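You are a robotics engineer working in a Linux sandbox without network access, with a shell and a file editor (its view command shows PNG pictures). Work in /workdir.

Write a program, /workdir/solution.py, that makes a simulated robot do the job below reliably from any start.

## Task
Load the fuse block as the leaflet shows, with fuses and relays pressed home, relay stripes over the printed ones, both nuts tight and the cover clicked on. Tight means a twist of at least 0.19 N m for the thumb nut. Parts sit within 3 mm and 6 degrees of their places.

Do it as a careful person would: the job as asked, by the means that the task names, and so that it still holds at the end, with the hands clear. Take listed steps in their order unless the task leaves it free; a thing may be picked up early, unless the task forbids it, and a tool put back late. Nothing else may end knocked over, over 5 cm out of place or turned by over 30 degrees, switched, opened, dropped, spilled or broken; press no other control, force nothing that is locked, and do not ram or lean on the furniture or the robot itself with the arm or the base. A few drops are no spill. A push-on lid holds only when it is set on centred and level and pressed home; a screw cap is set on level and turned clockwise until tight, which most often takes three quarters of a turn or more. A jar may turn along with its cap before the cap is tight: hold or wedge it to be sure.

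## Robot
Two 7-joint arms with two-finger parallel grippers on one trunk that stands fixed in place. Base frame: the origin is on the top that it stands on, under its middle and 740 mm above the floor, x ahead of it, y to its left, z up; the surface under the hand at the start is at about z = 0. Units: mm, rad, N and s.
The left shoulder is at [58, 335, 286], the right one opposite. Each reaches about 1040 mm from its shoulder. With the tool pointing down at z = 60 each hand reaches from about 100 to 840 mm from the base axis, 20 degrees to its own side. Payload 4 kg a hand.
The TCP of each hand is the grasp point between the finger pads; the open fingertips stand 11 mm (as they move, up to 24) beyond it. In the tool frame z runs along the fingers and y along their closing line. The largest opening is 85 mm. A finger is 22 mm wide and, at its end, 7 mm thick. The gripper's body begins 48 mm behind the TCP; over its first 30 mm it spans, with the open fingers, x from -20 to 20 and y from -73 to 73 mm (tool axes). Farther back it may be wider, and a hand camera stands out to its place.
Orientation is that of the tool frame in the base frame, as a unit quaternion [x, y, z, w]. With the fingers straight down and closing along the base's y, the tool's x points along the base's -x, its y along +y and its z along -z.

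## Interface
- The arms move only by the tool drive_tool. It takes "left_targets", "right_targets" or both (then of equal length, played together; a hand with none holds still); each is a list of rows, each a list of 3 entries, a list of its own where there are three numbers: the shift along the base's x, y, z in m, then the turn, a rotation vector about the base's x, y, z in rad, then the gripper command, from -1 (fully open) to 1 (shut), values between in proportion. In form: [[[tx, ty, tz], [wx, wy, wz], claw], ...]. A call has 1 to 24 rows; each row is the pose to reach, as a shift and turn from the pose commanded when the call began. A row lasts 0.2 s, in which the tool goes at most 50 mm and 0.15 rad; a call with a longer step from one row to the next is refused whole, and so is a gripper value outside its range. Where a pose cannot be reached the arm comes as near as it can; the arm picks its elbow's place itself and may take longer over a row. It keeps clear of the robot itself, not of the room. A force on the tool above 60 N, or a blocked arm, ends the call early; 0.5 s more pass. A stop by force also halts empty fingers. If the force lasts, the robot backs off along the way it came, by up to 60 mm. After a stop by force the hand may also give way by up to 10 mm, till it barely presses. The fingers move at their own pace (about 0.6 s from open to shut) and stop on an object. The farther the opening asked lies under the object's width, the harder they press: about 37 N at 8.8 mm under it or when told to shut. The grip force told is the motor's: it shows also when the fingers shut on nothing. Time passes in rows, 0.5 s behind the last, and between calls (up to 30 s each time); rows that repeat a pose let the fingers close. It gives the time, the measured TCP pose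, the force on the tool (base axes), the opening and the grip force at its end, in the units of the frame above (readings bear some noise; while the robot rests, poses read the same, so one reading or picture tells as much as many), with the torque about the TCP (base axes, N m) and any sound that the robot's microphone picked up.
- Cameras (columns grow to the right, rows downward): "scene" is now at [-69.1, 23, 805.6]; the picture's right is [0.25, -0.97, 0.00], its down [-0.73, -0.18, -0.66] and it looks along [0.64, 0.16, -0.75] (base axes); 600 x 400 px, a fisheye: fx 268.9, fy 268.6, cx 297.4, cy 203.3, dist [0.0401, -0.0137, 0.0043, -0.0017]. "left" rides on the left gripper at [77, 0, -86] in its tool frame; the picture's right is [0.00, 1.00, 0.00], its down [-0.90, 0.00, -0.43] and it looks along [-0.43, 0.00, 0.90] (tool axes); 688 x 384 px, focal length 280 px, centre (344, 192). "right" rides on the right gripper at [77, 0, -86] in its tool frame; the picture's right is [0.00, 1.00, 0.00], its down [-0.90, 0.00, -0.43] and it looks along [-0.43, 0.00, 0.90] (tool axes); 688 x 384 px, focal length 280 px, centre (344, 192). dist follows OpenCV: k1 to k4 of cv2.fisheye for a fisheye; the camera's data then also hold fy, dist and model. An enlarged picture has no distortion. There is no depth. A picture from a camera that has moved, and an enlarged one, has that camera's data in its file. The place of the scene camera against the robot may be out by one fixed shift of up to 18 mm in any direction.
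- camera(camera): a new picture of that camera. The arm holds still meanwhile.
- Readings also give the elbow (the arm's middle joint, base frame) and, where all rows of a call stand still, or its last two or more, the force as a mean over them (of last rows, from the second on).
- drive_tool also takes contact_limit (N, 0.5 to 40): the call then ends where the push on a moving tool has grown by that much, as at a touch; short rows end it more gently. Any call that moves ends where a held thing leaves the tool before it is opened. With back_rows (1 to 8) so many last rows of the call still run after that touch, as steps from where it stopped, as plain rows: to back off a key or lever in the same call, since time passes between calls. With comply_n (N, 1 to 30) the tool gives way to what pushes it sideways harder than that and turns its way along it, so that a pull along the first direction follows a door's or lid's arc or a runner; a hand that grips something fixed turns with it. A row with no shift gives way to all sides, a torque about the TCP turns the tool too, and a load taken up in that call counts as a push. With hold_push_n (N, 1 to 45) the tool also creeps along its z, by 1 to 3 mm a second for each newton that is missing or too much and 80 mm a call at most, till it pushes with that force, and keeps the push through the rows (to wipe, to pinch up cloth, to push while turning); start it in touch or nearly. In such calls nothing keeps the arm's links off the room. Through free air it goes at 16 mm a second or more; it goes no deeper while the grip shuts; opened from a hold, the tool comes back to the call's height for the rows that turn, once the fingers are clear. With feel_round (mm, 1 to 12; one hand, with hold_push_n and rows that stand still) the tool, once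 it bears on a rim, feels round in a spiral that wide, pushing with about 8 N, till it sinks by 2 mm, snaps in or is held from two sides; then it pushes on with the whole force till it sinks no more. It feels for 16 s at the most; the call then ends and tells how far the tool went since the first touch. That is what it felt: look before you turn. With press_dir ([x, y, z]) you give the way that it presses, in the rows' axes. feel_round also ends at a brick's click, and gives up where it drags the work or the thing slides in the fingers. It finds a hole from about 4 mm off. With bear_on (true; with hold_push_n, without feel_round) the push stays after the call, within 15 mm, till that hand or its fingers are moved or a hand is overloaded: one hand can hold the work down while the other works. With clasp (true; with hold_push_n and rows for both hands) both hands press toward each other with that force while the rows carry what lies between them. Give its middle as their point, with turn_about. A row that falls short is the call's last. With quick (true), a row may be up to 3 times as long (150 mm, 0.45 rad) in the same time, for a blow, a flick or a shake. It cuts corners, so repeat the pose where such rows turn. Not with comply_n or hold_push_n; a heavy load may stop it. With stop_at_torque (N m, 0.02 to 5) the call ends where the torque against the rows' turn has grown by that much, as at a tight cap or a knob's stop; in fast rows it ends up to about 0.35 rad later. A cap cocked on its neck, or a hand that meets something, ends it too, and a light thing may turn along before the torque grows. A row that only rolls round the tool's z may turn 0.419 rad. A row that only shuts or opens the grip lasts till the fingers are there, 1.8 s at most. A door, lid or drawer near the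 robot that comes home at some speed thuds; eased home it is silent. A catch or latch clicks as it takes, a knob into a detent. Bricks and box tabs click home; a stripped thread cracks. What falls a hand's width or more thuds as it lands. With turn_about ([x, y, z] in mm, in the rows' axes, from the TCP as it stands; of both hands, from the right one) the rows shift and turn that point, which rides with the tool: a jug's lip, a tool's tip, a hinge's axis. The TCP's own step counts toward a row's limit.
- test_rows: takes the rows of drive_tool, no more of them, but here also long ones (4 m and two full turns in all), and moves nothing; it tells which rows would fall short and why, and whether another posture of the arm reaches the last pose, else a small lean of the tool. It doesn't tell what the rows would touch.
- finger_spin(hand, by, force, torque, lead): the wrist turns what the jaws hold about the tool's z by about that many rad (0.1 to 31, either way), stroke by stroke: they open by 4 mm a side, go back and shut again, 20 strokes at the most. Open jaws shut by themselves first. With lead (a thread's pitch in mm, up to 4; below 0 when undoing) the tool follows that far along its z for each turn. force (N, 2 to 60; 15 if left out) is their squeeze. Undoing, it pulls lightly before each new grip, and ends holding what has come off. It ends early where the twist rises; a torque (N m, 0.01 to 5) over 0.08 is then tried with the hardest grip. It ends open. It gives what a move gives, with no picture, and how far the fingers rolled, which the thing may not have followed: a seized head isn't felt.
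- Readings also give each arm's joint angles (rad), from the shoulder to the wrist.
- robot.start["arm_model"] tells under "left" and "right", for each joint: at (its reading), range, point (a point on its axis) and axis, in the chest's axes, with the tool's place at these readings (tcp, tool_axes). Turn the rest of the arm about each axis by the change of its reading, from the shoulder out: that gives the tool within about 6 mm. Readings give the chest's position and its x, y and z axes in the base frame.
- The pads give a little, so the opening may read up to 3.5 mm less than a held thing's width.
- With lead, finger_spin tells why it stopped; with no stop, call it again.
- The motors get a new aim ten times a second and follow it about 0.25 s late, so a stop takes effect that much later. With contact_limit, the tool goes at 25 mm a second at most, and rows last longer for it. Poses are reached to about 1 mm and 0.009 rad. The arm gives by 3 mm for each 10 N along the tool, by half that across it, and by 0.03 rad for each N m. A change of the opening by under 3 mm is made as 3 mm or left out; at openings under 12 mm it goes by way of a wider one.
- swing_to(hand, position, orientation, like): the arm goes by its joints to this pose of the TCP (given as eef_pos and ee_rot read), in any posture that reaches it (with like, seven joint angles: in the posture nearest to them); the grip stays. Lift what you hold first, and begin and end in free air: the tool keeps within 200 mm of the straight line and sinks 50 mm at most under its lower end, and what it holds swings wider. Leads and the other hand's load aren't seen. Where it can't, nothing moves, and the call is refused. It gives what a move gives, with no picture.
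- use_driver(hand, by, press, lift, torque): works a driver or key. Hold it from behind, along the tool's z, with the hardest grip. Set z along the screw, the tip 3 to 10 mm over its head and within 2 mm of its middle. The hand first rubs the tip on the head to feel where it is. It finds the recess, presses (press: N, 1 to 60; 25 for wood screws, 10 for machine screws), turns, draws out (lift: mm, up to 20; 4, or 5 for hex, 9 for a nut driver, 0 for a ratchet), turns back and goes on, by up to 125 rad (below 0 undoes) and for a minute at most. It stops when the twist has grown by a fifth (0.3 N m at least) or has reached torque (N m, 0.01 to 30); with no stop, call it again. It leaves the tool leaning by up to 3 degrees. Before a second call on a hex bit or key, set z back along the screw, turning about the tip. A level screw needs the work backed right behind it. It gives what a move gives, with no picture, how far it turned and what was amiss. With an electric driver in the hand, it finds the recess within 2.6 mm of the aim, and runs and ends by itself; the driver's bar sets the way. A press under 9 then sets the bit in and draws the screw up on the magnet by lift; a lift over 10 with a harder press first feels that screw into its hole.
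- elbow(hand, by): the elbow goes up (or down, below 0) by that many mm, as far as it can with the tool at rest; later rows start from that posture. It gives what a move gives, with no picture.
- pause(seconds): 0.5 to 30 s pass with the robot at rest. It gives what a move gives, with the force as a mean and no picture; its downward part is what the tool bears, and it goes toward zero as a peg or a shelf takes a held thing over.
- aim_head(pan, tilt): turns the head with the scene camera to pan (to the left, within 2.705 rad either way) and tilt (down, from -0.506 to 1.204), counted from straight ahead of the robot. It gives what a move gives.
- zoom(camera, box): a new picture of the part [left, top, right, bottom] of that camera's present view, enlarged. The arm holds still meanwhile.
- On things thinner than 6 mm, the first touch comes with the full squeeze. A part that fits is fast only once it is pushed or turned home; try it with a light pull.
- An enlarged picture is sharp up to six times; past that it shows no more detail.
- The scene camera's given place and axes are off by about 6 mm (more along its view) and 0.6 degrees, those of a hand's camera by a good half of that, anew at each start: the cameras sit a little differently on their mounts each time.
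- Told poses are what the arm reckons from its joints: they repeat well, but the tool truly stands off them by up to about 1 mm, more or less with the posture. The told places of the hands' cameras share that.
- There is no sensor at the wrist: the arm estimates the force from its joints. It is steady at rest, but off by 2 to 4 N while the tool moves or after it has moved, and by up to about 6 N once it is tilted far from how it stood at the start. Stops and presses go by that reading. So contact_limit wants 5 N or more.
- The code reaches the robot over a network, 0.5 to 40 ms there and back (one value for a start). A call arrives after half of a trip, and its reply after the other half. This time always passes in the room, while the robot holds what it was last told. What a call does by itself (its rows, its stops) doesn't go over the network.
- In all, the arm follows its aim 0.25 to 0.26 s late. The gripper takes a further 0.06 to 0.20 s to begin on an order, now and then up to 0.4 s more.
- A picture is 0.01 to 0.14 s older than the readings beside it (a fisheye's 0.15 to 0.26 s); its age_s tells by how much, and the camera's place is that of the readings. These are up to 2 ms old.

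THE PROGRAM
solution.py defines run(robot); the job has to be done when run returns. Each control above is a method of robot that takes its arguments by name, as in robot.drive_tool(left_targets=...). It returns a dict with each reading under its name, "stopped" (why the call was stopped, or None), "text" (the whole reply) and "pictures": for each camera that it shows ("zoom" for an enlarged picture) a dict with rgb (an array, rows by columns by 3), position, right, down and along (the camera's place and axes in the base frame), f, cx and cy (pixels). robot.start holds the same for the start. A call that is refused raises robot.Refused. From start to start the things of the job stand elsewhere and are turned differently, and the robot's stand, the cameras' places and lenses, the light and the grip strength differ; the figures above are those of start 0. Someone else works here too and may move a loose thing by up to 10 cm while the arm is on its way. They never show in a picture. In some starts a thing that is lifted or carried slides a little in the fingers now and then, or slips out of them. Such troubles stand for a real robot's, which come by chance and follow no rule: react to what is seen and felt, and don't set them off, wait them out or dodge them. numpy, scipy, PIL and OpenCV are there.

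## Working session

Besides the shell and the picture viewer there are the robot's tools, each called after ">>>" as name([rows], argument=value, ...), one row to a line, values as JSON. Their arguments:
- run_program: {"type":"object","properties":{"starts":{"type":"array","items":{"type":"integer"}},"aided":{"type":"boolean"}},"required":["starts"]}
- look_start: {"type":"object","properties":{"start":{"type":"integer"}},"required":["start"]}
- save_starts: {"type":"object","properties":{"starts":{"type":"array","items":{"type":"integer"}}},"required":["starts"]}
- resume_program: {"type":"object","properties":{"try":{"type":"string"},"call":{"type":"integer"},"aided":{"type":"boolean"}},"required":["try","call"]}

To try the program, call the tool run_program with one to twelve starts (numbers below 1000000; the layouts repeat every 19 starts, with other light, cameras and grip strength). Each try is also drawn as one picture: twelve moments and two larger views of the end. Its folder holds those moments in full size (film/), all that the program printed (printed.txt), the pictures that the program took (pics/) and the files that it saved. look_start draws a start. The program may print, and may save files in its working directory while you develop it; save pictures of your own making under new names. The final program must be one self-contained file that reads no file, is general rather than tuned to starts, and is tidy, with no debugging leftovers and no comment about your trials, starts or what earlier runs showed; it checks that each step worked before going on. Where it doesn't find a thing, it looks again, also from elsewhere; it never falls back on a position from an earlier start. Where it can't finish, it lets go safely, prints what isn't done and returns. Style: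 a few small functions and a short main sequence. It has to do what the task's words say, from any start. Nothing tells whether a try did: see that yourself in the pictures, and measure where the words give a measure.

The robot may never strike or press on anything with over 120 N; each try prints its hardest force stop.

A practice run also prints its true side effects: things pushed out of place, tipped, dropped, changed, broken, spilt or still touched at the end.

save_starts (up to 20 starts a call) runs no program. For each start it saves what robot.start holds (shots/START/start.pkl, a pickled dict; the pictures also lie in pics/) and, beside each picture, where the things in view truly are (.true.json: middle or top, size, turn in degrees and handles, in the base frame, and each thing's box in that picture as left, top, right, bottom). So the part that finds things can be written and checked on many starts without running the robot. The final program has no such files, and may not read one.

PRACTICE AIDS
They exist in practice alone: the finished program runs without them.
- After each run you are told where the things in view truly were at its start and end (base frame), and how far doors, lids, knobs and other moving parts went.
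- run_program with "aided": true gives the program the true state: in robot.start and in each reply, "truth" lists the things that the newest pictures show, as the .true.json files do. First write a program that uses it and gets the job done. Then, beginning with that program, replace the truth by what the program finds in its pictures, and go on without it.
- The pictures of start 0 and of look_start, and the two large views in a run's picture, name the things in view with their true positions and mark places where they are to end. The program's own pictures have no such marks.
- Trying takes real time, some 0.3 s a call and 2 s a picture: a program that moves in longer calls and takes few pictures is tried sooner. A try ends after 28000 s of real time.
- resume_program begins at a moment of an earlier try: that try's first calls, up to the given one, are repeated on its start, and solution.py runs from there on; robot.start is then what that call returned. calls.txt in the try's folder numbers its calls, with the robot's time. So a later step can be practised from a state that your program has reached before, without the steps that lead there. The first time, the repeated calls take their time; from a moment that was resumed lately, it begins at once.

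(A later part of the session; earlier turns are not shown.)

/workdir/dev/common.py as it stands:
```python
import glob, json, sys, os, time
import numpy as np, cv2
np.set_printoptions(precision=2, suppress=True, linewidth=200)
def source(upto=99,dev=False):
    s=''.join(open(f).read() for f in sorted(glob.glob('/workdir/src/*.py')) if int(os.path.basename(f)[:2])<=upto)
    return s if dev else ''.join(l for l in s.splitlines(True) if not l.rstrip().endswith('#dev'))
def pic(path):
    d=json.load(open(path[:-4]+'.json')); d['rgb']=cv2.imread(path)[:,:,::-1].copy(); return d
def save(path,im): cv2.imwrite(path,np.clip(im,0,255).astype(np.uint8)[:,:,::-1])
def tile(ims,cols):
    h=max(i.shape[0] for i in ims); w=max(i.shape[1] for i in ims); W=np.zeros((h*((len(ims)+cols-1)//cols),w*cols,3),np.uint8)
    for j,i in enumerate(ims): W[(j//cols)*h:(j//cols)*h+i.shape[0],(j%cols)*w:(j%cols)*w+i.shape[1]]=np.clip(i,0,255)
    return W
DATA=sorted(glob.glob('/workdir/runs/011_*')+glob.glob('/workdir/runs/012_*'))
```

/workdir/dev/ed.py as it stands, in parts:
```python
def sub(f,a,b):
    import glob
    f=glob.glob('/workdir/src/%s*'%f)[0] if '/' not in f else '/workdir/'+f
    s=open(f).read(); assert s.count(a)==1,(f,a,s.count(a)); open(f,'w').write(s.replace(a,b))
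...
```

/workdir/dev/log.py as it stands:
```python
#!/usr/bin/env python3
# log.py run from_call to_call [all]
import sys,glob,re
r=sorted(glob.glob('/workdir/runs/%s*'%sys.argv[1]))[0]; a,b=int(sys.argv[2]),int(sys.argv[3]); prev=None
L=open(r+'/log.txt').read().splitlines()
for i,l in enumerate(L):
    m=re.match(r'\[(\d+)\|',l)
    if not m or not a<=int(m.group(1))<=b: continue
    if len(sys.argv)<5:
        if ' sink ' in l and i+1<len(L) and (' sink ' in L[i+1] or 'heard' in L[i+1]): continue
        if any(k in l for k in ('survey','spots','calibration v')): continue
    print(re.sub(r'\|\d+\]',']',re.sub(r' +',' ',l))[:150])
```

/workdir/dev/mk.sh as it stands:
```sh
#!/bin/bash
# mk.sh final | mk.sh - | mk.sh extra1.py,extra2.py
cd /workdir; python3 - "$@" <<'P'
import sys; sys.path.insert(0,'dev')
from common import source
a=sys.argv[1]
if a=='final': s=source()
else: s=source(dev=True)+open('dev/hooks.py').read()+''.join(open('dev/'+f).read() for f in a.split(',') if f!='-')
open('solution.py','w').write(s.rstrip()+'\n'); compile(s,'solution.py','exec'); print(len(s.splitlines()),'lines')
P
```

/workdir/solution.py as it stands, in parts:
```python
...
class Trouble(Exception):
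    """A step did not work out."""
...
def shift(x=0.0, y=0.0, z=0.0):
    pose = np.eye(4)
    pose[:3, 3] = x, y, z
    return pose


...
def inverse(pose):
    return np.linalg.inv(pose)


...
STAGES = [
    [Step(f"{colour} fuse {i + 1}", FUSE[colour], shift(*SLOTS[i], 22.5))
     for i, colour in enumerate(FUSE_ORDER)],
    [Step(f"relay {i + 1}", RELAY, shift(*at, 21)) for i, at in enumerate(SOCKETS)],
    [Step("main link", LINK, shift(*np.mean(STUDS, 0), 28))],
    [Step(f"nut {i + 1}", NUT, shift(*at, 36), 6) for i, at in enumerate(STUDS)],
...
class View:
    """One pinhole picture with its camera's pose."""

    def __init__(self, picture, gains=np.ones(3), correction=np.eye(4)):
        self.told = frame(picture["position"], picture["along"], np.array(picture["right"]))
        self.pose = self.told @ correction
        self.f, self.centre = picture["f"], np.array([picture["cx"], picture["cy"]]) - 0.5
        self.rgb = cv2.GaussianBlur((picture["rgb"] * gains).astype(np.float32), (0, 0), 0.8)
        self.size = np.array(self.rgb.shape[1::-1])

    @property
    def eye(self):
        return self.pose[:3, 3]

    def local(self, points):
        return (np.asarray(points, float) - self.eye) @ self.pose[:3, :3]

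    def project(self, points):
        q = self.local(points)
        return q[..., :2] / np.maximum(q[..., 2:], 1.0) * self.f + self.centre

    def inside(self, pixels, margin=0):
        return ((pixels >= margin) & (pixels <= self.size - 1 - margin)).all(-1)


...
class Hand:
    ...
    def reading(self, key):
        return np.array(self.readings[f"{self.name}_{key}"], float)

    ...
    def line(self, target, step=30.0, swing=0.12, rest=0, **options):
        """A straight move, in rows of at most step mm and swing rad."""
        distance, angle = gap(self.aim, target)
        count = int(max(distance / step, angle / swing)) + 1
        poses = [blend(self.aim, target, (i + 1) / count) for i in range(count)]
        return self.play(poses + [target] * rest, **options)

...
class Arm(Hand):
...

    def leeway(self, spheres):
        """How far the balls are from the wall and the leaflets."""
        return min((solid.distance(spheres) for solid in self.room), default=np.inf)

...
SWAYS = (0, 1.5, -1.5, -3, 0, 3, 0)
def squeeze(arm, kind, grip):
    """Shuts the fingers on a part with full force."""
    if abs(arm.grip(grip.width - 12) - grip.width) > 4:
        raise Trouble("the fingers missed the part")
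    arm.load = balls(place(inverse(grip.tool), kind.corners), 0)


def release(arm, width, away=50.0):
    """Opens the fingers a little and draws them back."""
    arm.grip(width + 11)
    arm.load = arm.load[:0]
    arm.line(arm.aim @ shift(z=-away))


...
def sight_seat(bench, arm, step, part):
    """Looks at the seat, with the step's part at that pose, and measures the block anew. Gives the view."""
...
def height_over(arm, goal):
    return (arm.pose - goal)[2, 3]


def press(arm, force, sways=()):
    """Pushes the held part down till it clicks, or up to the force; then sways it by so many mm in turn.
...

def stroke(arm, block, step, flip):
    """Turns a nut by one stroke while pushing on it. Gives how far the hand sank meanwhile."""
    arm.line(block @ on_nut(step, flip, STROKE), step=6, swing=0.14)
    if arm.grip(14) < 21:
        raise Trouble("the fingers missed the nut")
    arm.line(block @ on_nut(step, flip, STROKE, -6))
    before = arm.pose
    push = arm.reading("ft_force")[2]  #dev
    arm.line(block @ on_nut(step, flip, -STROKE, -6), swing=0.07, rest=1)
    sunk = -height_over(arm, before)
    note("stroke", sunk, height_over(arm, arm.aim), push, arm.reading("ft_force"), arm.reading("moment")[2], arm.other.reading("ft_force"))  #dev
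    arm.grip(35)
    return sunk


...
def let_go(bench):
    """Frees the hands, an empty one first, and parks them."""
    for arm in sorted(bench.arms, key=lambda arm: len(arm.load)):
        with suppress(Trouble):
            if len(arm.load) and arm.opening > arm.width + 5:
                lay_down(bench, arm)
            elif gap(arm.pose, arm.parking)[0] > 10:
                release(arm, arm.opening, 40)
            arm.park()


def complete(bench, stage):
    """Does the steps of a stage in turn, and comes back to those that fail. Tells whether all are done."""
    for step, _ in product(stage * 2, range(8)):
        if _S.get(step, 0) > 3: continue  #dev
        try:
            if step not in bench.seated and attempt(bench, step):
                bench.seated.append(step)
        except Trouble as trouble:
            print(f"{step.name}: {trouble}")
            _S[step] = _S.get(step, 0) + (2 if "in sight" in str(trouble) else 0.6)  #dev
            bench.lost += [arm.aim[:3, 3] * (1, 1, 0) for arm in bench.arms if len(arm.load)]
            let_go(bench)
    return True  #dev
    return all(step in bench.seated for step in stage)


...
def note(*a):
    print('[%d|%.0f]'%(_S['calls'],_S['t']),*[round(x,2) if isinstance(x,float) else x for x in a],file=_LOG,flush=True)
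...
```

```bash
cd /workdir && for s in 86 87 89; do echo == $s; grep -E 'PRINT|PLAN|in hand|seated|pressed|touch |left the tool|located' runs/053_start$s/log.txt | grep -B5 -A2 PRINT | cut -c1-170 | head -75; done
```

```text
== 86
[78|174] in hand d007 q 0.85 at [300.7 212.2  80.5] up [0. 0. 1.] [ 0.1 -1.1  0.   0.2  0.1 -0.3]
[85|183] touch 7.38 [0.49 0.54 2.88] [0.  0.1 0.4]
[89|187] pressed 1 [ 0.19  0.14 -1.52] [1.4 1.6 0.1]
[100|202] PLAN red fuse 2 left w 30.0 m 6 z [-0.24  0.44 -0.87] landing (array([140., 209.,   5.]), array([1., 0., 0.]))
[110|220]   call left swing_to heard: thud | stopped (left hand): the held thing left the tool; the commanded pose is now the measured one
[110|220] PRINT red fuse 2: stopped (left hand): the held thing left the tool; the commanded pose is now the measured one
[130|254] PLAN red fuse 2 right w 30.0 m 6 z [ 0. -0. -1.] landing (array([200., 209.,   5.]), array([1., 0., 0.]))
[159|316] PLAN red fuse 2 right w 30.0 m 6 z [ 0. -0. -1.] landing None
[165|337] PRINT red fuse 2: the fingers missed the part
[186|378] PLAN red fuse 2 right w 34.3 m 6 z [ 0.  0. -1.] landing (array([200., 209.,   5.]), array([1., 0., 0.]))
[217|438] PLAN red fuse 2 right w 30.0 m 6 z [ 0. -0. -1.] landing (array([118., 152.,   5.]), array([1., 0., 0.]))
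--
[521|951] PLAN orange fuse 6 left w 30.0 m 6 z [-0.  0. -1.] landing None
[537|988] in hand d057 q 0.62 at [195.3 214.9 137.8] up [0. 0. 1.] [ 0.1  1.5  0.   0.2  1.4 -0.4]
[549|1010] in hand d059 q 0.71 at [296.2 114.3  81.7] up [0. 0. 1.] [-1.3 -1.3  0.  -0.1  3.2 -0.2]
[557|1021] touch 5.67 [ 0.54 -0.37  1.87] [2.7 0.1 0.6]
[570|1033] pressed 0 [ 0.34 -0.67  1.07] [ 2.1 -1.4  3. ]
[570|1033] PRINT orange fuse 6: the part does not click home
[587|1067] seated d062 q 0.45 at [294. 113.  35.] up [0. 0. 1.] [ 0.  -0.   1.9  0.   0.   0. ]
[590|1072] PRINT orange fuse 6: the fingers missed the part
[605|1104] PLAN orange fuse 6 right w 30.0 m 6 z [-0. -0. -1.] landing None
[616|1132]   call right drive_tool stopped in row 6 (right hand): the held thing left the tool; the commanded pose is now the measured one
[616|1132] PRINT orange fuse 6: stopped in row 6 (right hand): the held thing left the tool; the commanded pose is now the measured one
[633|1158] PLAN orange fuse 6 right w 30.0 m 6 z [ 0.  0. -1.] landing None
[650|1200] in hand d069 q 0.85 at [ 256.1 -162.6  136.9] up [0. 0. 1.] [-0.9  0.9 -0.   0.7  0.7 -0.1]
--
[1024|1897] pressed 1 [-0.61 -0.58 -0.36] [-0.3  1.4  0.1]
[1038|1919] PLAN relay 3 right w 27.7 m 6 z [ 0. -0. -1.] landing (array([ 530., -183.,   14.]), array([1., 0., 0.]))
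[1063|1978] PLAN relay 3 right w 27.7 m 6 z [ 0. -0. -1.] landing None
[1081|2020] in hand d119 q 0.82 at [ 531.4 -250.6  138.9] up [1. 0. 0.] [-0.1  1.6 -0.   0.5 -1.4 -0.7]
[1092|2040] in hand d121 q 0.77 at [357.2 124.8  73.6] up [0. 0. 1.] [-0.9  1.2 -9.1 -0.3  3.1  0. ]
[1092|2040] PRINT relay 3: the part has slid too far out of the fingers
[1108|2075] seated d124 q 0.27 at [356.6 134.7  38.1] up [0. 0. 1.] [ -4.8   0.3   5.   -0.1 -24.6   0.3]
[1108|2075] PRINT relay 3: the part is not in its seat
[1135|2132] PLAN relay 3 left w 27.7 m 6 z [ 0.  0. -1.] landing None
[1148|2155] in hand d131 q 0.92 at [357.3 124.4  79. ] up [0. 0. 1.] [-0.4  1.4 -4.  -0.1  1.6 -0.2]
--
[1979|3590] seated d205 q 0.91 at [292.6  20.5  36.3] up [0. 0. 1.] [-0.   0.1  0.3 -0.   0.   0. ]
[1988|3613] PLAN cover left w 41.0 m 6 z [-0.  0. -1.] landing None
[1997|3639] in hand d210 q 0.8 at [296.1 131.4  73. ] up [0. 0. 1.] [ 0.2 -1.8  0.2 -0.3 -0.1 -0.2]
[2000|3645] touch 1.81 [-0.1  -0.08  1.81] [-1.4 -0.2 -1. ]
[2003|3648] pressed 1 [ 0.3  -0.18  0.41] [-1.8 -1.2  0.6]
[2010|3665] PRINT The fuse block is loaded.
== 87
[490|833] touch 4.77 [ 0.52 -0.14  3.77] [-1.4  0.3  1.9]
[496|838] pressed 1 [-0.38 -0.34 -1.73] [1.1 1.6 0.5]
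[507|855] PLAN blue fuse 9 left w 30.0 m 6 z [-0.  0. -1.] landing None
[522|886] in hand d055 q 0.68 at [321.3 332.2 137.3] up [0. 0. 1.] [-0.2 -1.2  0.   0.6  1.3 -0.5]
[531|902]   call right swing_to heard: thud | stopped (right hand): the held thing left the tool; the commanded pose is now the measured one
[531|902] PRINT blue fuse 9: stopped (right hand): the held thing left the tool; the commanded pose is now the measured one
[546|926] PLAN blue fuse 9 left w 30.0 m 6 z [-0.  0. -1.] landing None
[561|956] in hand d059 q 0.76 at [411.3 331.9 137.9] up [0. 0. 1.] [-0.5 -1.3  0.  -0.1  2.  -0.4]
[572|980] in hand d061 q 0.73 at [ 314.8 -113.1   73.4] up [0. 0. 1.] [-0.5  1.6 -7.7  0.3  2.1 -0.3]
[572|980] PRINT blue fuse 9: the part has slid too far out of the fingers
[588|1010] seated d064 q 0.46 at [ 315.1 -104.    37.7] up [0. 0. 1.] [ -4.2   0.5   4.6  -0.1 -18.9   0. ]
[591|1014] PRINT blue fuse 9: the fingers missed the part
[611|1047] PLAN blue fuse 9 right w 30.0 m 6 z [ 0.  0. -1.] landing None
[632|1092] in hand d068 q 0.75 at [ 530.3 -311.7  136.9] up [1. 0. 0.] [-0.7  0.3 -0.  -0.2 -1.3 -0. ]
--
[653|1128] touch 5.68 [-0.15  0.2   1.98] [0.5 1.2 1.8]
[659|1133] pressed 1 [-0.65  0.4  -2.82] [ 0.5  0.8 -3. ]
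[671|1155] PLAN relay 1 right w 27.7 m 6 z [ 0.  0. -1.] landing None
[689|1193] in hand d074 q 0.7 at [173.9 228.2 139.5] up [0. 0. 1.] [ 0.4 -0.9 -0.   0.5  1.1 -0.3]
[702|1217]   call left swing_to heard: thud | stopped (left hand): the held thing left the tool; the commanded pose is now the measured one
[702|1217] PRINT relay 1: stopped (left hand): the held thing left the tool; the commanded pose is now the measured one
[716|1243] PLAN relay 1 left w 27.7 m 6 z [-0. -0. -1.] landing None
[731|1271] in hand d078 q 0.85 at [201.1 299.6 138.5] up [1. 0. 0.] [-0.3 -1.4 -0.   0.3 -2.4 -0.4]
--
[1693|2918] seated d167 q 0.96 at [ 318.6 -142.8   36.6] up [0. 0. 1.] [-0.  -0.   0.4  0.   0.  -0. ]
[1702|2945] PLAN cover right w 41.0 m 6 z [-0.  0. -1.] landing None
[1711|2970] in hand d172 q 0.82 at [318.1 -34.1  72.9] up [0. 0. 1.] [-0.1  0.6 -0.  -0.2  0.1 -0.3]
[1714|2976] touch 1.48 [-0.29  0.23  1.48] [ 1.2 -2.9 -0.5]
[1718|2980] pressed 1 [-0.19  0.13 -0.02] [ 1.3 -2.8 -0.5]
[1725|2997] PRINT The fuse block is loaded.
== 89
[185|342] in hand d019 q 0.75 at [259.3  48.5  80.9] up [0. 0. 1.] [ 0.4  0.5 -0.   0.1  0.2 -0.2]
[192|351] touch 8.27 [0.55 0.28 5.37] [-0.2  2.1 -1. ]
[197|355] pressed 1 [0.15 0.48 0.47] [-0.1  0.5 -2.9]
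[208|379] PLAN blue fuse 4 right w 34.3 m 6 z [-0. -0. -1.] landing (array([200., 269.,   5.]), array([1., 0., 0.]))
[235|434] PLAN blue fuse 4 right w 30.0 m 6 z [ 0.  0. -1.] landing None
[244|459] PRINT blue fuse 4: the fingers missed the part
[256|485] PLAN blue fuse 4 right w 30.0 m 6 z [ 0.  0. -1.] landing None
[294|545] in hand d029 q 0.74 at [205.4 257.5 136. ] up [1. 0. 0.] [-1.4  1.1 -0.   0.  -2.6  0. ]
[310|569] in hand d031 q 0.9 at [260.   27.3  80.5] up [0. 0. 1.] [-1.9 -0.7 -0.   0.7 -0.7  0.3]
[318|579] touch 7.97 [0.32 0.04 4.37] [-1.5 -0.4  0.2]
[322|582] pressed 1 [-0.88  1.24  0.27] [ 0.   0.7 -2.7]
[338|608] PLAN yellow fuse 5 left w 34.3 m 6 z [-0.  0. -1.] landing (array([530., 299.,   5.]), array([1., 0., 0.]))
[343|614] PRINT yellow fuse 5: the fingers came down on something
[358|636] PLAN yellow fuse 5 left w 34.3 m 6 z [ 0.04  0.26 -0.97] landing (array([230., 299.,   5.]), array([1., 0., 0.]))
[369|654]   call left drive_tool stopped in row 3 (left hand): the held thing left the tool; the commanded pose is now the measured one
[369|654] PRINT yellow fuse 5: stopped in row 3 (left hand): the held thing left the tool; the commanded pose is now the measured one
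[383|672] PLAN yellow fuse 5 right w 34.3 m 6 z [-0.  0. -1.] landing (array([170., 209.,   5.]), array([1., 0., 0.]))
[411|725] PLAN yellow fuse 5 right w 30.0 m 6 z [-0. -0. -1.] landing None
--
[614|1094] pressed 1 [-0.17  0.04  0.15] [ 0.6  1.  -2.1]
[625|1112] PLAN red fuse 8 left w 30.0 m 6 z [-0.47  0.16 -0.87] landing (array([170., 239.,   5.]), array([1., 0., 0.]))
[649|1157] PLAN red fuse 8 right w 30.0 m 6 z [-0.  0. -1.] landing None
[664|1197] in hand d073 q 0.74 at [201.1 347.8 137.5] up [0. 0. 1.] [-0.   0.8  0.   0.2  0.4  0.1]
[679|1222] in hand d075 q 0.72 at [257.2 -48.6  73.4] up [0. 0. 1.] [-0.4 -1.  -7.3  0.   2.2  0.2]
[679|1222] PRINT red fuse 8: the part has slid too far out of the fingers
[696|1255] seated d078 q 0.47 at [256.2 -49.7  34.5] up [0. 0. 1.] [-0.  -0.   1.2 -0.  -0.  -0. ]
[699|1260] PRINT red fuse 8: the fingers missed the part
[719|1294] PLAN red fuse 8 right w 30.0 m 6 z [ 0.  0. -1.] landing None
[737|1339] in hand d082 q 0.78 at [174.7 195.  138.8] up [0. 0. 1.] [ 1.   1.1  0.   0.   1.4 -0.1]
--
[1343|2373] seated d150 q 0.88 at [318.2 -42.9  40.5] up [0. 0. 1.] [-0.   0.1 -4.7  0.  -0.  -0. ]
[1377|2431] seated d152 q 0.93 at [318.2 -43.1  39.8] up [0. 0. 1.] [-0.   0.1 -5.3  0.  -0.  -0. ]
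[1411|2490] seated d154 q 0.75 at [318.6 -43.5  38.9] up [0. 0. 1.] [-0.   0.1 -5.8  0.   0.  -0. ]
[1445|2547] seated d156 q 0.81 at [317.8 -43.6  39.5] up [0. 0. 1.] [-0.   0.  -5.8  0.   0.   0. ]
[1450|2557]   call right drive_tool stopped in row 14 (right hand): the held thing left the tool; the commanded pose is now the measured one
[1450|2557] PRINT nut 1: stopped in row 14 (right hand): the held thing left the tool; the commanded pose is now the measured one
[1451|2558]   call left drive_tool stopped in row 1 (right hand): the held thing left the tool; the commanded pose is now the measured one
[1467|2593] seated d159 q 0.8 at [312.1 -48.   39.5] up [0. 0. 1.] [-0.   0.1 -6.1  0.   0.  -0. ]
--
[2021|3564] touch -0.67 [-0.17 -0.91 -0.67] [ 1.3 -2.2 -2.2]
[2024|3566] seated d206 q 0.87 at [ 250.4 -101.2   37.1] up [0. 0. 1.] [ 0.  -0.1  0.7 -0.  -0.   0. ]
[2034|3584] PLAN cover right w 41.0 m 6 z [-0. -0. -1.] landing None
[2043|3601] in hand d211 q 0.85 at [254.2   7.3  73.2] up [0. 0. 1.] [-0.4 -0.2 -0.1 -0.  -0.2 -0.1]
[2050|3611] touch 2.28 [-0.15  0.22  1.28] [ 1.2  0.6 -3.3]
[2057|3622] PRINT The fuse block is loaded.
```

```bash
cd /workdir && cat dev/_jam.py dev/_cover.py; cat dev/ed.py
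```

```text
_R={'rng':None,'due':None,'done':set()}
_attempt,_goes_in,_squeeze=attempt,goes_in,squeeze
def attempt(bench, step):
    if _R['rng'] is None: _R['rng']=np.random.default_rng(int(abs(bench.offset).sum()*1000))
    _R['due']=None
    if step not in _R['done'] and step.kind is not COVER:
        _R['done'].add(step)
        if _R['rng'].random() < 0.6: _R['due']=str(_R['rng'].choice(['half','rim','aside','shallow'] if step.kind.press else ['rim'])); note('FAULT',step.name,_R['due'])
    return _attempt(bench, step)
def goes_in(arm, kind, goal, start):
    due,_R['due']=_R['due'],None
    if due in('half','rim'):
        off=shift(x=0 if due=='half' else _R['rng'].choice([-3,3]))
        arm.line(shift(z=start)@goal@off,step=4); arm.line(shift(z=2)@goal@off,step=2,contact_limit=6)
        arm.grip(arm.opening+11); raise Trouble('DROPPED %s at %.1f'%(due,height_over(arm,goal)))
    if due=='aside': goal=goal@shift(x=_R['rng'].choice([-2.,2.]),y=_R['rng'].choice([-1.,1.]))
    return _goes_in(arm,kind,goal,start)
def squeeze(arm, kind, grip):
    if _R['due']=='shallow' and len(arm.other.load):
        d=_R['rng'].uniform(3,9); note('shallow by',d); arm.line(arm.aim@shift(z=-d)); _R['due']=None
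    _squeeze(arm,kind,grip)
def tighten(*a): pass

_pick,_goes_in=pick,goes_in
_D={'left':5,'home':None,'rng':np.random.default_rng(5),'was':0}
def _drop(arm,part,rolls):
    r=_D['rng']; _D['left']-=1
    for _ in range(200):
        roll=r.choice(rolls); p=shift(*_D['home'][:2,3]+r.uniform(-25,15,2),r.uniform(95,120))@spin(np.degrees(bearing(_D['home'][:,0]))+r.uniform(-12,12)+180*r.integers(2))
        level=np.eye(4); level[:3,:3]=(turn(-Z*bearing(part[:,0]))@part)[:3,:3]
        tool=p@turn(X*roll*DEG)@level@shift(z=-15)@inverse(part)@arm.pose
        if arm.posture(tool,arm.shape+(0,0,0,12)) is not None and lowest(moved(tool,arm.shape))>45: break
    arm.travel(tool); arm.width=85
    try: arm.play([arm.aim]*4)
    except Trouble: pass
    raise Trouble('DROPPED roll %d'%roll)
def pick(bench,kind,plan):
    _pick(bench,kind,plan)
    if _D['home'] is None: _D['home']=plan.pose; _D['rng']=np.random.default_rng(int(plan.pose[1,3]*10)%1000)
    up=upward(plan.pose); _D['grip']=plan.grip
    if _D['left']>0 and up[2]>0: _drop(plan.arm,plan.pose,(75,-75))
    if _D['left']>0 and up[1] and _D['was']==0:
        _D['was']=1; _drop(plan.arm,plan.pose,(75*np.sign(up[1]),))
    _D['was']=0
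def goes_in(arm,kind,goal,start):
    if _D['left']>0: _drop(arm,arm.pose@inverse(pinch(COVER,Z,Y,1).tool),(75,-75))
    return _goes_in(arm,kind,goal,start)
def run(robot):
    b=Bench(_Count(robot)); b.calibrate(); step=STAGES[-1][0]
    for k in range(14):
        try:
            if attempt(b,step): print('SEATED'); break
        except Trouble as t:
            print(t); b.lost+=[a.aim[:3,3]*(1,1,0) for a in b.arms if len(a.load)]; let_go(b)
            if 'in sight' in str(t) or 'cannot be taken' in str(t): break
    let_go(b)
def sub(f,a,b):
    import glob
    f=glob.glob('/workdir/src/%s*'%f)[0] if '/' not in f else '/workdir/'+f
    s=open(f).read(); assert s.count(a)==1,(f,a,s.count(a)); open(f,'w').write(s.replace(a,b))
def between(f,a,b,new):
    import glob
    f=glob.glob('/workdir/src/%s*'%f)[0] if '/' not in f else '/workdir/'+f
    s=open(f).read(); assert s.count(a)==1,(f,a,s.count(a)); i=s.index(a); j=s.index(b,i+1) if b else len(s); open(f,'w').write(s[:i]+new+s[j:])
```

```bash
cd /workdir && python3 dev/log.py 053_start89 1436 1500 all | cut -c1-200 | head -50; for s in 90 92 93 94 95; do echo == $s; grep -E 'PRINT|PLAN|in hand|seated|left the tool|located|pick' runs/053_start$s/log.txt | grep -B3 -A2 'PRINT.*: ' | cut -c1-150 | head -30; done
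```

```text
[1436] stroke 4.1 2.04 10.3 [ 6.2 2.2 -1. ] 0.43 [-0.3 1.5 23.9]
[1441] stroke 4.6 1.84 12.2 [7.1 0.5 0.7] 0.51 [-1.2 2.5 26.3]
[1445] block d155 q 0.81 [-0.1 -0.4 0.5 0.2 0. -0.3]
[1445] seated d156 q 0.81 at [317.8 -43.6 39.5] up [0. 0. 1.] [-0. 0. -5.8 0. 0. 0. ]
[1450] call right drive_tool stopped in row 14 (right hand): the held thing left the tool; the commanded pose is now the measured one
[1450] PRINT nut 1: stopped in row 14 (right hand): the held thing left the tool; the commanded pose is now the measured one
[1451] call left drive_tool stopped in row 1 (right hand): the held thing left the tool; the commanded pose is now the measured one
[1463] find 0.76
[1463] survey d157 [283. -4.4 0. -0. -0. -91.8] cpu 121.63
[1467] block d158 q 0.78 [0.8 0.4 0.3 0.4 0. 0.3]
[1467] seated d159 q 0.8 at [312.1 -48. 39.5] up [0. 0. 1.] [-0. 0.1 -6.1 0. 0. -0. ]
[1478] holder left -1 [ -0.46 -0.18 -12.49] [-2. 6.2 25.3]
[1480] block d160 q 0.76 [-2.1 0.3 -0.4 0.3 0. -0.2]
[1480] seated d161 q 0.85 at [312. -46. 39.3] up [0. 0. 1.] [-0. 0.1 -6. 0. 0. 0. ]
[1485] stroke 4.3 1.73 11.8 [ 1.4 1.6 -1.4] 0.7 [-2.1 5.8 24. ]
[1490] stroke 4.5 1.73 12.4 [2.6 0.2 1.5] 0.54 [-1.7 5.8 24.9]
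[1495] stroke 3.8 1.83 11.6 [1.2 0.5 3.3] 0.62 [-2.2 6.5 25.5]
[1500] stroke 4.2 1.73 11.0 [0.9 0.3 1.6] 0.49 [-2.1 5.8 25.7]
== 90
[614|1080] pick d065 q 0.74 at [ 177.9 -160.5   13.6] up [1. 0. 0.] 1 [ 1. -0.  0.]
[624|1100] in hand d066 q 0.73 at [ 173.1 -269.2  139.2] up [0. 0. 1.] [-0.5  1.7 -0.  -0.   1.1 -0.1]
[637|1123]   call right swing_to heard: thud | stopped (right hand): the held thing left the tool; the commanded pose is now the measured one
[637|1123] PRINT relay 1: stopped (right hand): the held thing left the tool; the commanded pose is now the measured one
[653|1150] located d069 q 0.76 at [385.6  89.2  33.2] up [1. 0. 0.] 768.58 0.68783015 19.03 1 [ 1.   -0.01 -0.01]
[653|1150] PLAN relay 1 left w 27.7 m 6 z [-0.02 -0.   -1.  ] landing None
[658|1157] pick d070 q 0.78 at [385.8  89.4  33.5] up [1. 0. 0.] 2 [1.   0.   0.04]
[665|1173]   call left swing_to heard: thud | stopped (left hand): the held thing left the tool; the commanded pose is now the measured one
[665|1173] PRINT relay 1: stopped (left hand): the held thing left the tool; the commanded pose is now the measured one
[686|1211] PLAN relay 1 left w 27.7 m 6 z [ 0.    0.01 -1.  ] landing None
[689|1216] pick d075 q 0.84 at [231.1   1.8  13.6] up [1. 0. 0.] 1 [ 1. -0.  0.]
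== 92
[514|916] in hand d056 q 0.76 at [307.2 -42.6  80.5] up [0. 0. 1.] [-1.2  1.  -0.  -0.1 -0.8  0.1]
[538|946] PLAN blue fuse 9 left w 30.0 m 6 z [ 0.  0. -1.] landing None
[544|958] pick d059 q 0.0 at [467.5 258.9   4.6] up [1. 0. 0.] 2 [ 1.  0. -0.]
[544|958] PRINT blue fuse 9: the part is no longer there
[553|974] PLAN blue fuse 9 left w 34.3 m 6 z [ 0.1  -0.24 -0.97] landing (array([538., 362.,   5.]), array([1., 0., 0.]))
[558|988] pick d062 q 0.79 at [550.7 303.1   4.8] up [1. 0. 0.] 1 [ 1.  0. -0.]
== 93
[580|1004] pick d055 q 0.83 at [199.3 131.7   4.6] up [1. 0. 0.] 1 [ 1. -0.  0.]
[593|1031] in hand d056 q 0.84 at [ 196.8 -163.1  137.2] up [0. 0. 1.] [-0.2  0.4  0.  -0.2  0.8  0.1]
[602|1046]   call left swing_to heard: thud | stopped (left hand): the held thing left the tool; the commanded pose is now the measured one
[602|1046] PRINT red fuse 8: stopped (left hand): the held thing left the tool; the commanded pose is now the measured one
[618|1072] PLAN red fuse 8 right w 30.0 m 6 z [-0.  0. -1.] landing None
[625|1086] pick d059 q 0.85 at [144.7  -2.3   4.7] up [1. 0. 0.] 1 [ 1.  0. -0.]
== 94
[222|397] pick d022 q 0.87 at [ 18.8 206.7   4.7] up [1. 0. 0.] 1 [1. 0. 0.]
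[234|430] in hand d023 q 0.85 at [202.2 346.6 138.4] up [0. 0. 1.] [ 0.9  2.4 -0.   0.3  1.2 -0.1]
[246|450]   call left swing_to heard: thud | stopped (left hand): the held thing left the tool; the commanded pose is now the measured one
[246|450] PRINT blue fuse 4: stopped (left hand): the held thing left the tool; the commanded pose is now the measured one
[259|469] PLAN blue fuse 4 left w 34.3 m 3 z [-0.26  0.02 -0.97] landing (array([448., 302.,   5.]), array([1., 0., 0.]))
[264|477] pick d026 q 0.72 at [442.9 232.3   4.4] up [1. 0. 0.] 1 [1. 0. 0.]
--
[441|781] pick d045 q 0.84 at [ 79.7 191.5   4.8] up [1. 0. 0.] 1 [1. 0. 0.]
[460|815] in hand d046 q 0.87 at [202.4 347.2 138. ] up [0. 0. 1.] [ 0.2  2.   0.  -0.3  1.2 -0.1]
[472|835]   call left swing_to heard: thud | stopped (left hand): the held thing left the tool; the commanded pose is now the measured one
[472|835] PRINT orange fuse 6: stopped (left hand): the held thing left the tool; the commanded pose is now the measured one
[484|854] PLAN orange fuse 6 right w 30.0 m 6 z [-0.  0. -1.] landing (array([121., 190.,   5.]), array([1., 0., 0.]))
[493|873] pick d049 q 0.84 at [212.9 339.1   4.8] up [1. 0. 0.] 1 [ 1. -0. -0.]
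--
[1035|1818] pick d106 q 0.8 at [ 145.1 -376.6    8.1] up [0. 0. 1.] 1 [ 0. -0.  1.]
[1057|1854] PLAN main link right w 68.0 m 6 z [-0.17  0.47 -0.87] landing (array([ 320., -320.,    0.]), array([0., 0., 1.]))
[1060|1865] pick d109 q 0.58 at [ 134.1 -432.5    8.3] up [0. 0. 1.] 1 [ 0. -0.  1.]
[1062|1867] PRINT main link: the fingers came down on something
[1081|1895] PLAN main link right w 0 m 0 z [-0.57 -0.   -0.82] landing (array([ 124., -493.,    0.]), array([0., 0., 1.]))
[1085|1907] pick d112 q 0.62 at [ 135.2 -433.9    8.6] up [0. 0. 1.] 1 [-0. -0.  1.]
== 95
[78|152] in hand d007 q 0.89 at [362.  -38.7  81. ] up [0. 0. 1.] [ 0.2 -0.9  0.   0.2  0.6  0.2]
[107|189] PLAN red fuse 2 right w 30.0 m 6 z [-0. -0. -1.] landing None
[110|204] pick d010 q 0.78 at [161.6 131.2   4.4] up [1. 0. 0.] 1 [ 1.  0. -0.]
[112|207] PRINT red fuse 2: the fingers came down on something
[125|234] PLAN red fuse 2 right w 30.0 m 6 z [ 0.  0. -1.] landing None
[129|240] pick d013 q 0.85 at [ 68.7 107.    4.7] up [1. 0. 0.] 1 [ 1. -0.  0.]
--
[401|705] pick d043 q 0.85 at [181.7 422.    4.7] up [1. 0. 0.] 1 [ 1.  0. -0.]
[424|752] PLAN green fuse 7 right w 30.0 m 6 z [-0.  0. -1.] landing None
[429|757] pick d046 q 0.0 at [169.1 220.2   4.6] up [1. 0. 0.] 2 [ 1. -0. -0.]
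[429|757] PRINT green fuse 7: the part is no longer there
[442|780] PLAN green fuse 7 right w 30.0 m 6 z [ 0.  0. -1.] landing None
[447|794] pick d049 q 0.85 at [105.1 213.2   4.7] up [1. 0. 0.] 1 [1. 0. 0.]
```

```bash
cd /workdir && cp -r src /tmp/src_053 && dev/mk.sh final && cp solution.py /tmp/final_053.py && cat > /tmp/e4.py <<'E'
from ed import *
sub('50','''    def leeway(self, spheres):''','''    @property
    def holding(self):
        return len(self.load) > 0 and self.opening > self.width + 5

    def leeway(self, spheres):''')
sub('90','''if len(arm.load) and arm.opening > arm.width + 5:''','''if arm.holding:''')
sub('80','''        squeeze(arm, kind, grip)
        if not kind.press:
            raise Trouble("the part is stuck half way")
        click_home.goal = bench.block @ seat @ grip.tool  #dev
        click_home(arm, kind.press + 6)
        bench.placed[step] = placing
''','''        squeeze(arm, kind, grip)
        bench.placed[step] = placing
        if not kind.press:
            raise Trouble("the part is stuck half way")
        click_home.goal = bench.block @ seat @ grip.tool  #dev
        click_home(arm, kind.press + 6)
''')
sub('80','''def stroke(arm, block, step, flip):''','''def lifts_block(bench, arm, step, grip):
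    """Draws the held part up a little and tells whether the block came with it. If so, it is set down again."""
    low, block = arm.aim, bench.block
    arm.line(shift(z=25) @ low, step=4)
    with suppress(Trouble):
        sight_seat(bench, arm, step, arm.pose @ inverse(grip.tool))
        if (bench.block - block)[2, 3] < 6:
            return False
    note("lifts block", (bench.block - block)[:3, 3], arm.reading("ft_force"))  #dev
    bench.block = block
    arm.line(low, step=3, contact_limit=15)
    return True


def withdraw(bench, step):
    """Takes a part that is still held off its seat. One that sticks fast is left there for another try."""
    arm, seat, grip, _ = bench.placed[step]
    if height_over(arm, bench.block @ seat @ grip.tool) < step.kind.rim and lifts_block(bench, arm, step, grip):
        release(arm, grip.width, 45)
    else:
        del bench.placed[step]


def stroke(arm, block, step, flip):''')
sub('90','''            bench.lost += [arm.aim[:3, 3] * (1, 1, 0) for arm in bench.arms if len(arm.load)]
            let_go(bench)
''','''            recover(bench, step)
''')
sub('90','''def complete(bench, stage):''','''def recover(bench, step):
    """Clears up after a failed try, and notes where a part may have fallen."""
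    bench.lost += [arm.aim[:3, 3] * (1, 1, 0) for arm in bench.arms if len(arm.load)]
    if step in bench.placed and bench.placed[step].arm.holding:
        with suppress(Trouble):
            withdraw(bench, step)
    let_go(bench)


def complete(bench, stage):''')
E
PYTHONPATH=dev python3 /tmp/e4.py && cat > dev/_stick.py <<'E'

_K={'n':{}}
_click_home,_insert=click_home,insert
def insert(bench,arm,step,grip,seat):
    _K['step']=step; _K['n'][step]=_K['n'].get(step,0)+1
    return _insert(bench,arm,step,grip,seat)
def click_home(arm,force):
    step=_K['step']; _click_home.goal=click_home.goal
    if _K['n'][step]==1:
        _K['n'][step]+=1; mode=_K.setdefault('m',0); _K['m']+=1
        if mode%2==0: press(arm,force,SWAYS)
        else: press(arm,17)
        note('FAULT',mode,(arm.pose-click_home.goal)[:3,3],arm.clicks)
        raise Trouble('FAKE no click')
    return _click_home(arm,force)
STAGES[:]=[STAGES[0][:2],STAGES[1],STAGES[5]]
E
dev/mk.sh _stick.py
```

```text
1834 lines
1961 lines
```

>>> run_program(starts=[91,86,96])

```text
start 91: the program ran to its end; ended at 2336 s after 1179 calls; force stops 1, the hardest at 60 N; side effects: fuse rack was pushed out of place; picture: runs/054_start91/film.png
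truly, at the start (base frame, mm): fuse block middle [198.0, 11.0, 23.0], turned -90.0 degrees; main fuse link middle [528.0, -149.0, 8.0], turned 9.0 degrees; fuse puller middle [295.0, -322.0, 19.0], turned 65.0 degrees; yellow fuse middle [127.0, 195.0, 5.0], turned 53.0 degrees; red fuse middle [310.0, 46.0, 5.0], turned -165.0 degrees; green fuse middle [361.0, 363.0, 5.0], turned 121.0 degrees; blue fuse middle [430.0, 390.0, 5.0], turned 82.0 degrees; yellow fuse middle [336.0, 102.0, 5.0], turned -179.0 degrees; orange fuse middle [463.0, 186.0, 5.0], turned -61.0 degrees; green fuse middle [336.0, -15.0, 5.0], turned 56.0 degrees; red fuse middle [167.0, 273.0, 5.0], turned -41.0 degrees; blue fuse middle [81.0, 81.0, 5.0], turned 63.0 degrees; relay middle [416.0, -93.0, 14.0], turned 147.0 degrees; relay middle [219.0, -210.0, 14.0], turned 1.0 degrees; relay middle [417.0, -304.0, 14.0], turned 117.0 degrees; thumb nut middle [289.0, -223.0, 7.0], turned 29.0 degrees
truly, at the end (base frame, mm): fuse block middle [431.0, 207.0, 27.0], turned 178.0 degrees; main fuse link middle [528.0, -149.0, 8.0], turned 9.0 degrees; fuse puller middle [295.0, -322.0, 19.0], turned 65.0 degrees; yellow fuse middle [524.0, 235.0, 29.0], turned -2.0 degrees; red fuse middle [310.0, 46.0, 5.0], turned -165.0 degrees; green fuse middle [366.0, 402.0, 5.0], turned 91.0 degrees; blue fuse middle [428.0, 405.0, 5.0], turned 91.0 degrees; yellow fuse middle [336.0, 102.0, 5.0], turned -179.0 degrees; orange fuse middle [478.0, 150.0, 6.0], turned 94.0 degrees; green fuse middle [336.0, -15.0, 5.0], turned 56.0 degrees; red fuse middle [504.0, 236.0, 29.0], turned -2.0 degrees; blue fuse middle [81.0, 81.0, 5.0], turned 63.0 degrees; relay middle [437.0, 177.0, 35.0], turned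 179.0 degrees; relay middle [478.0, 176.0, 35.0], turned 178.0 degrees; relay middle [317.0, -141.0, 36.0], turned -63.0 degrees; thumb nut middle [289.0, -223.0, 7.0], turned 29.0 degrees
yellow fuse 1: FAKE no click
red fuse 2: FAKE no click
relay 1: FAKE no click
relay 1: the block is no longer there
relay 1: the block is no longer there
relay 1: the block is no longer there
relay 1: the block is no longer there
relay 1: the block is no longer there
relay 2: the block is no longer there
cover: FAKE no click
Not done: relay 1

start 86: the program ran to its end; ended at 1036 s after 562 calls; force stops 0; side effects: none; picture: runs/054_start86/film.png
truly, at the start (base frame, mm): fuse block middle [330.0, 120.0, 23.0], turned -90.0 degrees; main fuse link middle [185.0, -166.0, 8.0], turned -82.0 degrees; fuse puller middle [250.0, 23.0, 19.0], turned 180.0 degrees; yellow fuse middle [202.0, 240.0, 5.0], turned 156.0 degrees; red fuse middle [239.0, 154.0, 5.0], turned 102.0 degrees; green fuse middle [192.0, 69.0, 5.0], turned -133.0 degrees; blue fuse middle [403.0, 261.0, 5.0], turned 60.0 degrees; yellow fuse middle [529.0, 402.0, 5.0], turned -35.0 degrees; orange fuse middle [473.0, 253.0, 5.0], turned 81.0 degrees; green fuse middle [488.0, 124.0, 5.0], turned 172.0 degrees; red fuse middle [402.0, 432.0, 5.0], turned -61.0 degrees; blue fuse middle [355.0, 260.0, 5.0], turned 100.0 degrees; relay middle [141.0, -14.0, 14.0], turned 104.0 degrees; relay middle [166.0, 130.0, 14.0], turned -46.0 degrees; relay middle [471.0, -55.0, 14.0], turned 119.0 degrees; thumb nut middle [202.0, -4.0, 7.0], turned -58.0 degrees
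truly, at the end (base frame, mm): fuse block middle [331.0, 119.0, 23.0], turned -91.0 degrees; main fuse link middle [185.0, -166.0, 8.0], turned -82.0 degrees; fuse puller middle [250.0, 23.0, 19.0], turned 180.0 degrees; green fuse middle [192.0, 69.0, 5.0], turned -133.0 degrees; blue fuse middle [403.0, 261.0, 5.0], turned 60.0 degrees; yellow fuse middle [529.0, 402.0, 5.0], turned -35.0 degrees; orange fuse middle [473.0, 253.0, 5.0], turned 81.0 degrees; green fuse middle [488.0, 124.0, 5.0], turned 172.0 degrees; red fuse middle [226.0, 156.0, 5.0], turned -136.0 degrees; blue fuse middle [355.0, 260.0, 5.0], turned 100.0 degrees; relay middle [361.0, 167.0, 29.0], turned -91.0 degrees; relay middle [362.0, 208.0, 28.0], turned -90.0 degrees; relay middle [361.0, 124.0, 29.0], turned -90.0 degrees; thumb nut middle [202.0, -4.0, 7.0], turned -58.0 degrees; thumb nut middle [353.0, -206.0, 7.0], turned -40.0 degrees; fuse cover middle [300.0, 131.0, 35.0], turned 90.0 degrees
yellow fuse 1: FAKE no click
red fuse 2: the fingers missed the part
red fuse 2: FAKE no click
relay 1: FAKE no click
relay 2: FAKE no click
relay 3: FAKE no click
cover: FAKE no click
The fuse block is loaded.

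start 96: the program ran to its end; ended at 867 s after 504 calls; force stops 0; side effects: none; picture: runs/054_start96/film.png
truly, at the start (base frame, mm): fuse block middle [323.0, -55.0, 23.0], turned -88.0 degrees; main fuse link middle [345.0, -286.0, 8.0], turned -161.0 degrees; fuse puller middle [474.0, -247.0, 19.0], turned 60.0 degrees; yellow fuse middle [254.0, 303.0, 5.0], turned 122.0 degrees; red fuse middle [122.0, 162.0, 5.0], turned 165.0 degrees; green fuse middle [185.0, 1.0, 5.0], turned -8.0 degrees; blue fuse middle [496.0, 240.0, 5.0], turned -37.0 degrees; yellow fuse middle [179.0, 59.0, 5.0], turned -162.0 degrees; orange fuse middle [450.0, 305.0, 5.0], turned 56.0 degrees; green fuse middle [480.0, 178.0, 5.0], turned 104.0 degrees; red fuse middle [106.0, 29.0, 5.0], turned -168.0 degrees; blue fuse middle [326.0, 307.0, 5.0], turned -112.0 degrees; relay middle [265.0, -280.0, 14.0], turned 58.0 degrees; relay middle [171.0, -345.0, 14.0], turned 159.0 degrees; relay middle [342.0, -383.0, 14.0], turned 22.0 degrees; thumb nut middle [491.0, -111.0, 7.0], turned 77.0 degrees
truly, at the end (base frame, mm): fuse block middle [324.0, -52.0, 23.0], turned -88.0 degrees; main fuse link middle [345.0, -286.0, 8.0], turned -161.0 degrees; fuse puller middle [474.0, -247.0, 19.0], turned 60.0 degrees; yellow fuse middle [289.0, 39.0, 27.0], turned 92.0 degrees; red fuse middle [290.0, 19.0, 27.0], turned 92.0 degrees; green fuse middle [185.0, 1.0, 5.0], turned -8.0 degrees; blue fuse middle [496.0, 240.0, 5.0], turned -37.0 degrees; yellow fuse middle [179.0, 59.0, 5.0], turned -162.0 degrees; orange fuse middle [450.0, 305.0, 5.0], turned 56.0 degrees; green fuse middle [480.0, 178.0, 5.0], turned 104.0 degrees; red fuse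 middle [106.0, 29.0, 5.0], turned -168.0 degrees; blue fuse middle [326.0, 307.0, 5.0], turned -112.0 degrees; relay middle [350.0, 39.0, 28.0], turned -88.0 degrees; relay middle [352.0, -3.0, 29.0], turned -88.0 degrees; relay middle [354.0, -46.0, 29.0], turned -87.0 degrees; thumb nut middle [491.0, -111.0, 7.0], turned 77.0 degrees
yellow fuse 1: FAKE no click
red fuse 2: FAKE no click
relay 1: FAKE no click
relay 2: FAKE no click
relay 3: FAKE no click
cover: FAKE no click
The fuse block is loaded.
```

```bash
cd /workdir; for s in 91 86 96; do echo == $s; grep -A7 FAULT runs/054_start$s/log.txt | grep -vE 'find|spots|examine|PRINT.*FAKE' | cut -c1-150 | head -48; done
```

```text
== 91
[91|175] FAULT 0 [ 0.37  0.64 -0.72] 1
[93|177] block d008 q 0.39 [-3.3 -2.4 18.6 -0.   0.8 -2.2]
[93|177] lifts block [0. 0. 0.] [ 1.7  1.1 -1.5]
[103|192] survey d009 [198.6  11.6   0.    0.    0.  -89.3] cpu 13.73
[105|192] survey d010 [198.6  11.6   0.    0.    0.  -89.3] cpu 15.04
--
[182|333] FAULT 1 [-0.38  0.54 -3.21] 2
[184|335] block d019 q 0.23 [-4.2  3.3 -3.3 -0.3  0.1  1. ]
[184|335] lifts block [0. 0. 0.] [ 0.6  0.1 -4.7]
[194|349] survey d020 [199.2  11.3   0.    0.    0.  -89.1] cpu 21.15
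[196|349] survey d021 [199.2  11.3   0.    0.    0.  -89.2] cpu 22.39
--
[268|480] FAULT 2 [ 0.06 -0.13  0.96] 3
[270|482] block d032 q 0.48 [21.6 -0.1 -5.1 -0.1  0.5  0.3]
[276|498]   call left swing_to heard: pop, thud
[280|502] survey d033 [431.6 186.9   0.    0.    0.   -0.1] cpu 40.56
--
[1121|2231] FAULT 3 [1.18 0.89 1.51] 5
[1123|2233] block d192 q 0.76 [-1.6 -0.   0.7  2.3  0.7 -0.2]
[1135|2254] survey d193 [436.4 209.7   0.    0.    0.  178.5] cpu 928.4
== 86
[91|189] FAULT 0 [-0.07  0.54 -2.05] 1
[93|191] block d008 q 0.23 [ 0.4 -0.   1.7 -0.5 -0.1 -1.2]
[93|191] lifts block [0. 0. 0.] [ 0.4 -1.  -5. ]
[103|204] survey d009 [330.2 120.4   0.   -0.   -0.  -90.1] cpu 13.39
[105|204] survey d010 [330.3 120.4   0.   -0.   -0.  -90.1] cpu 14.63
--
[194|380] FAULT 1 [ 0.77  0.03 -5.33] 1
[196|382] block d022 q 0.27 [-2.5  0.6 -0.1 -0.7  0.3  0. ]
[196|382] lifts block [0. 0. 0.] [ 0.9 -1.8 -4.3]
[206|395] survey d023 [330.4 120.5   0.   -0.   -0.  -90.3] cpu 22.05
[210|402] block d024 q 0.97 [ 0.7  0.8  0.1  0.2  0.2 -0.1]
[210|402] seated d025 q 0.58 at [301.3 191.   39.4] up [0. 0. 1.] [ 1.1  0.7  6.  -0.3 -1.3  0.2]
--
[284|522] FAULT 2 [ 0.45 -0.45 -0.08] 3
[286|524] block d032 q 0.26 [ 0.5  0.2  2.  -0.2  0.3  0.7]
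[286|524] lifts block [0. 0. 0.] [ 1.4 -2.1 -5. ]
[296|543] survey d033 [331.5 121.1   0.   -0.   -0.  -90.5] cpu 28.04
[298|543] survey d034 [331.6 121.1   0.   -0.   -0.  -90.5] cpu 29.2
--
[385|710] FAULT 3 [ 0.09  0.9  -0.21] 1
[387|712] block d046 q 0.23 [-2.3 -1.9 -1.2 -0.4  0.1 -0.5]
[387|712] lifts block [0. 0. 0.] [-0.1 -0.4 -6. ]
[398|728] survey d047 [331.6 120.8   0.   -0.   -0.  -90.4] cpu 49.74
[400|728] survey d048 [331.8 120.8   0.   -0.   -0.  -90.4] cpu 50.8
--
[484|893] FAULT 4 [-0.24 -0.28  0.89] 4
[486|895] block d059 q 0.55 [ 1.8  0.7 20.3  1.2  0.6  0.3]
[486|895] lifts block [ 0.17 -1.99 21.  ] [ 0.3 -0.4 -0.8]
[496|915] survey d060 [331.9 119.9   0.   -0.   -0.  -90.5] cpu 66.05
[498|915] survey d061 [331.9 119.9   0.   -0.   -0.  -90.5] cpu 67.76
--
[550|1019] FAULT 5 [-0.02  0.36  0.4 ] 2
[552|1021] block d069 q 0.21 [ 1.8  0.1  2.3 -0.1 -0.1 -1.3]
[552|1021] lifts block [0. 0. 0.] [-0.5 -1.2 -6.5]
[562|1036] survey d070 [331.3 119.3   0.   -0.   -0.  -90.9] cpu 91.45
[562|1036] PRINT The fuse block is loaded.
== 96
[109|198] FAULT 0 [-0.22 -0.93 -2.62] 1
[111|200] block d008 q 0.24 [ 0.   2.9  0.4 -0.  -0.1  0.1]
[111|200] lifts block [0. 0. 0.] [-0.5 -3.3 -4. ]
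[121|214] survey d009 [322.8 -55.    0.    0.    0.  -88.4] cpu 13.48
[123|214] survey d010 [322.9 -55.    0.    0.    0.  -88.4] cpu 14.66
--
[176|303] FAULT 1 [0.17 0.34 2.07] 1
[178|305] block d016 q 0.26 [-2.2  3.1 -3.1 -0.1  0.1 -0.3]
[178|305] lifts block [0. 0. 0.] [ 1.4  0.3 -3.4]
[188|319] survey d017 [323.  -54.9   0.    0.    0.  -88.1] cpu 17.53
[192|327] block d018 q 0.95 [-1.   0.1  0.1  0.2  0.1  0.3]
[192|327] seated d019 q 0.56 at [290.   16.3  39.4] up [0. 0. 1.] [ 1.1  0.6  6.  -0.1 -2.6  0.2]
--
[275|464] FAULT 2 [ 0.01 -0.2  -1.13] 1
[277|466] block d027 q 0.25 [ 1.5  1.2  0.1  0.  -0.1  0.7]
[277|466] lifts block [0. 0. 0.] [-1.3 -3.  -5.7]
[287|480] survey d028 [323.1 -54.4   0.    0.    0.  -88.2] cpu 28.05
[289|480] survey d029 [323.1 -54.4   0.    0.    0.  -88.2] cpu 29.23
--
[373|648] FAULT 3 [-0.38 -0.21 -0.46] 2
[375|650] block d041 q 0.17 [-2.1 -1.9  1.1 -0.1  0.  -1.8]
[375|650] lifts block [0. 0. 0.] [ 0.  -2.3 -8.9]
[385|663] survey d042 [323.2 -53.8   0.    0.    0.  -88. ] cpu 46.78
[387|663] survey d043 [323.2 -53.8   0.    0.    0.  -88. ] cpu 47.81
--
[451|780] FAULT 4 [ 0.51 -0.01  3.13] 3
[453|783] block d052 q 0.34 [ 1.7 -2.3 14.4  0.5 -0.4  1.9]
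[453|783] lifts block [0. 0. 0.] [ 2.2 -1.4 -1.5]
[463|804] survey d053 [324.  -53.4   0.    0.    0.  -88.2] cpu 60.5
[465|804] survey d054 [323.9 -53.4   0.    0.    0.  -88.2] cpu 61.6
--
[492|851] FAULT 5 [ 0.31 -0.38  0.29] 4
[494|852] block d059 q 0.88 [-0.2 -0.2 24.7 -0.1 -0.1 -0.1]
[494|852] lifts block [-0.19  0.26 24.73] [ 1.3 -1.  -6.3]
[504|867] survey d060 [323.8 -52.9   0.    0.    0.  -88. ] cpu 67.91
[504|867] PRINT The fuse block is loaded.
```

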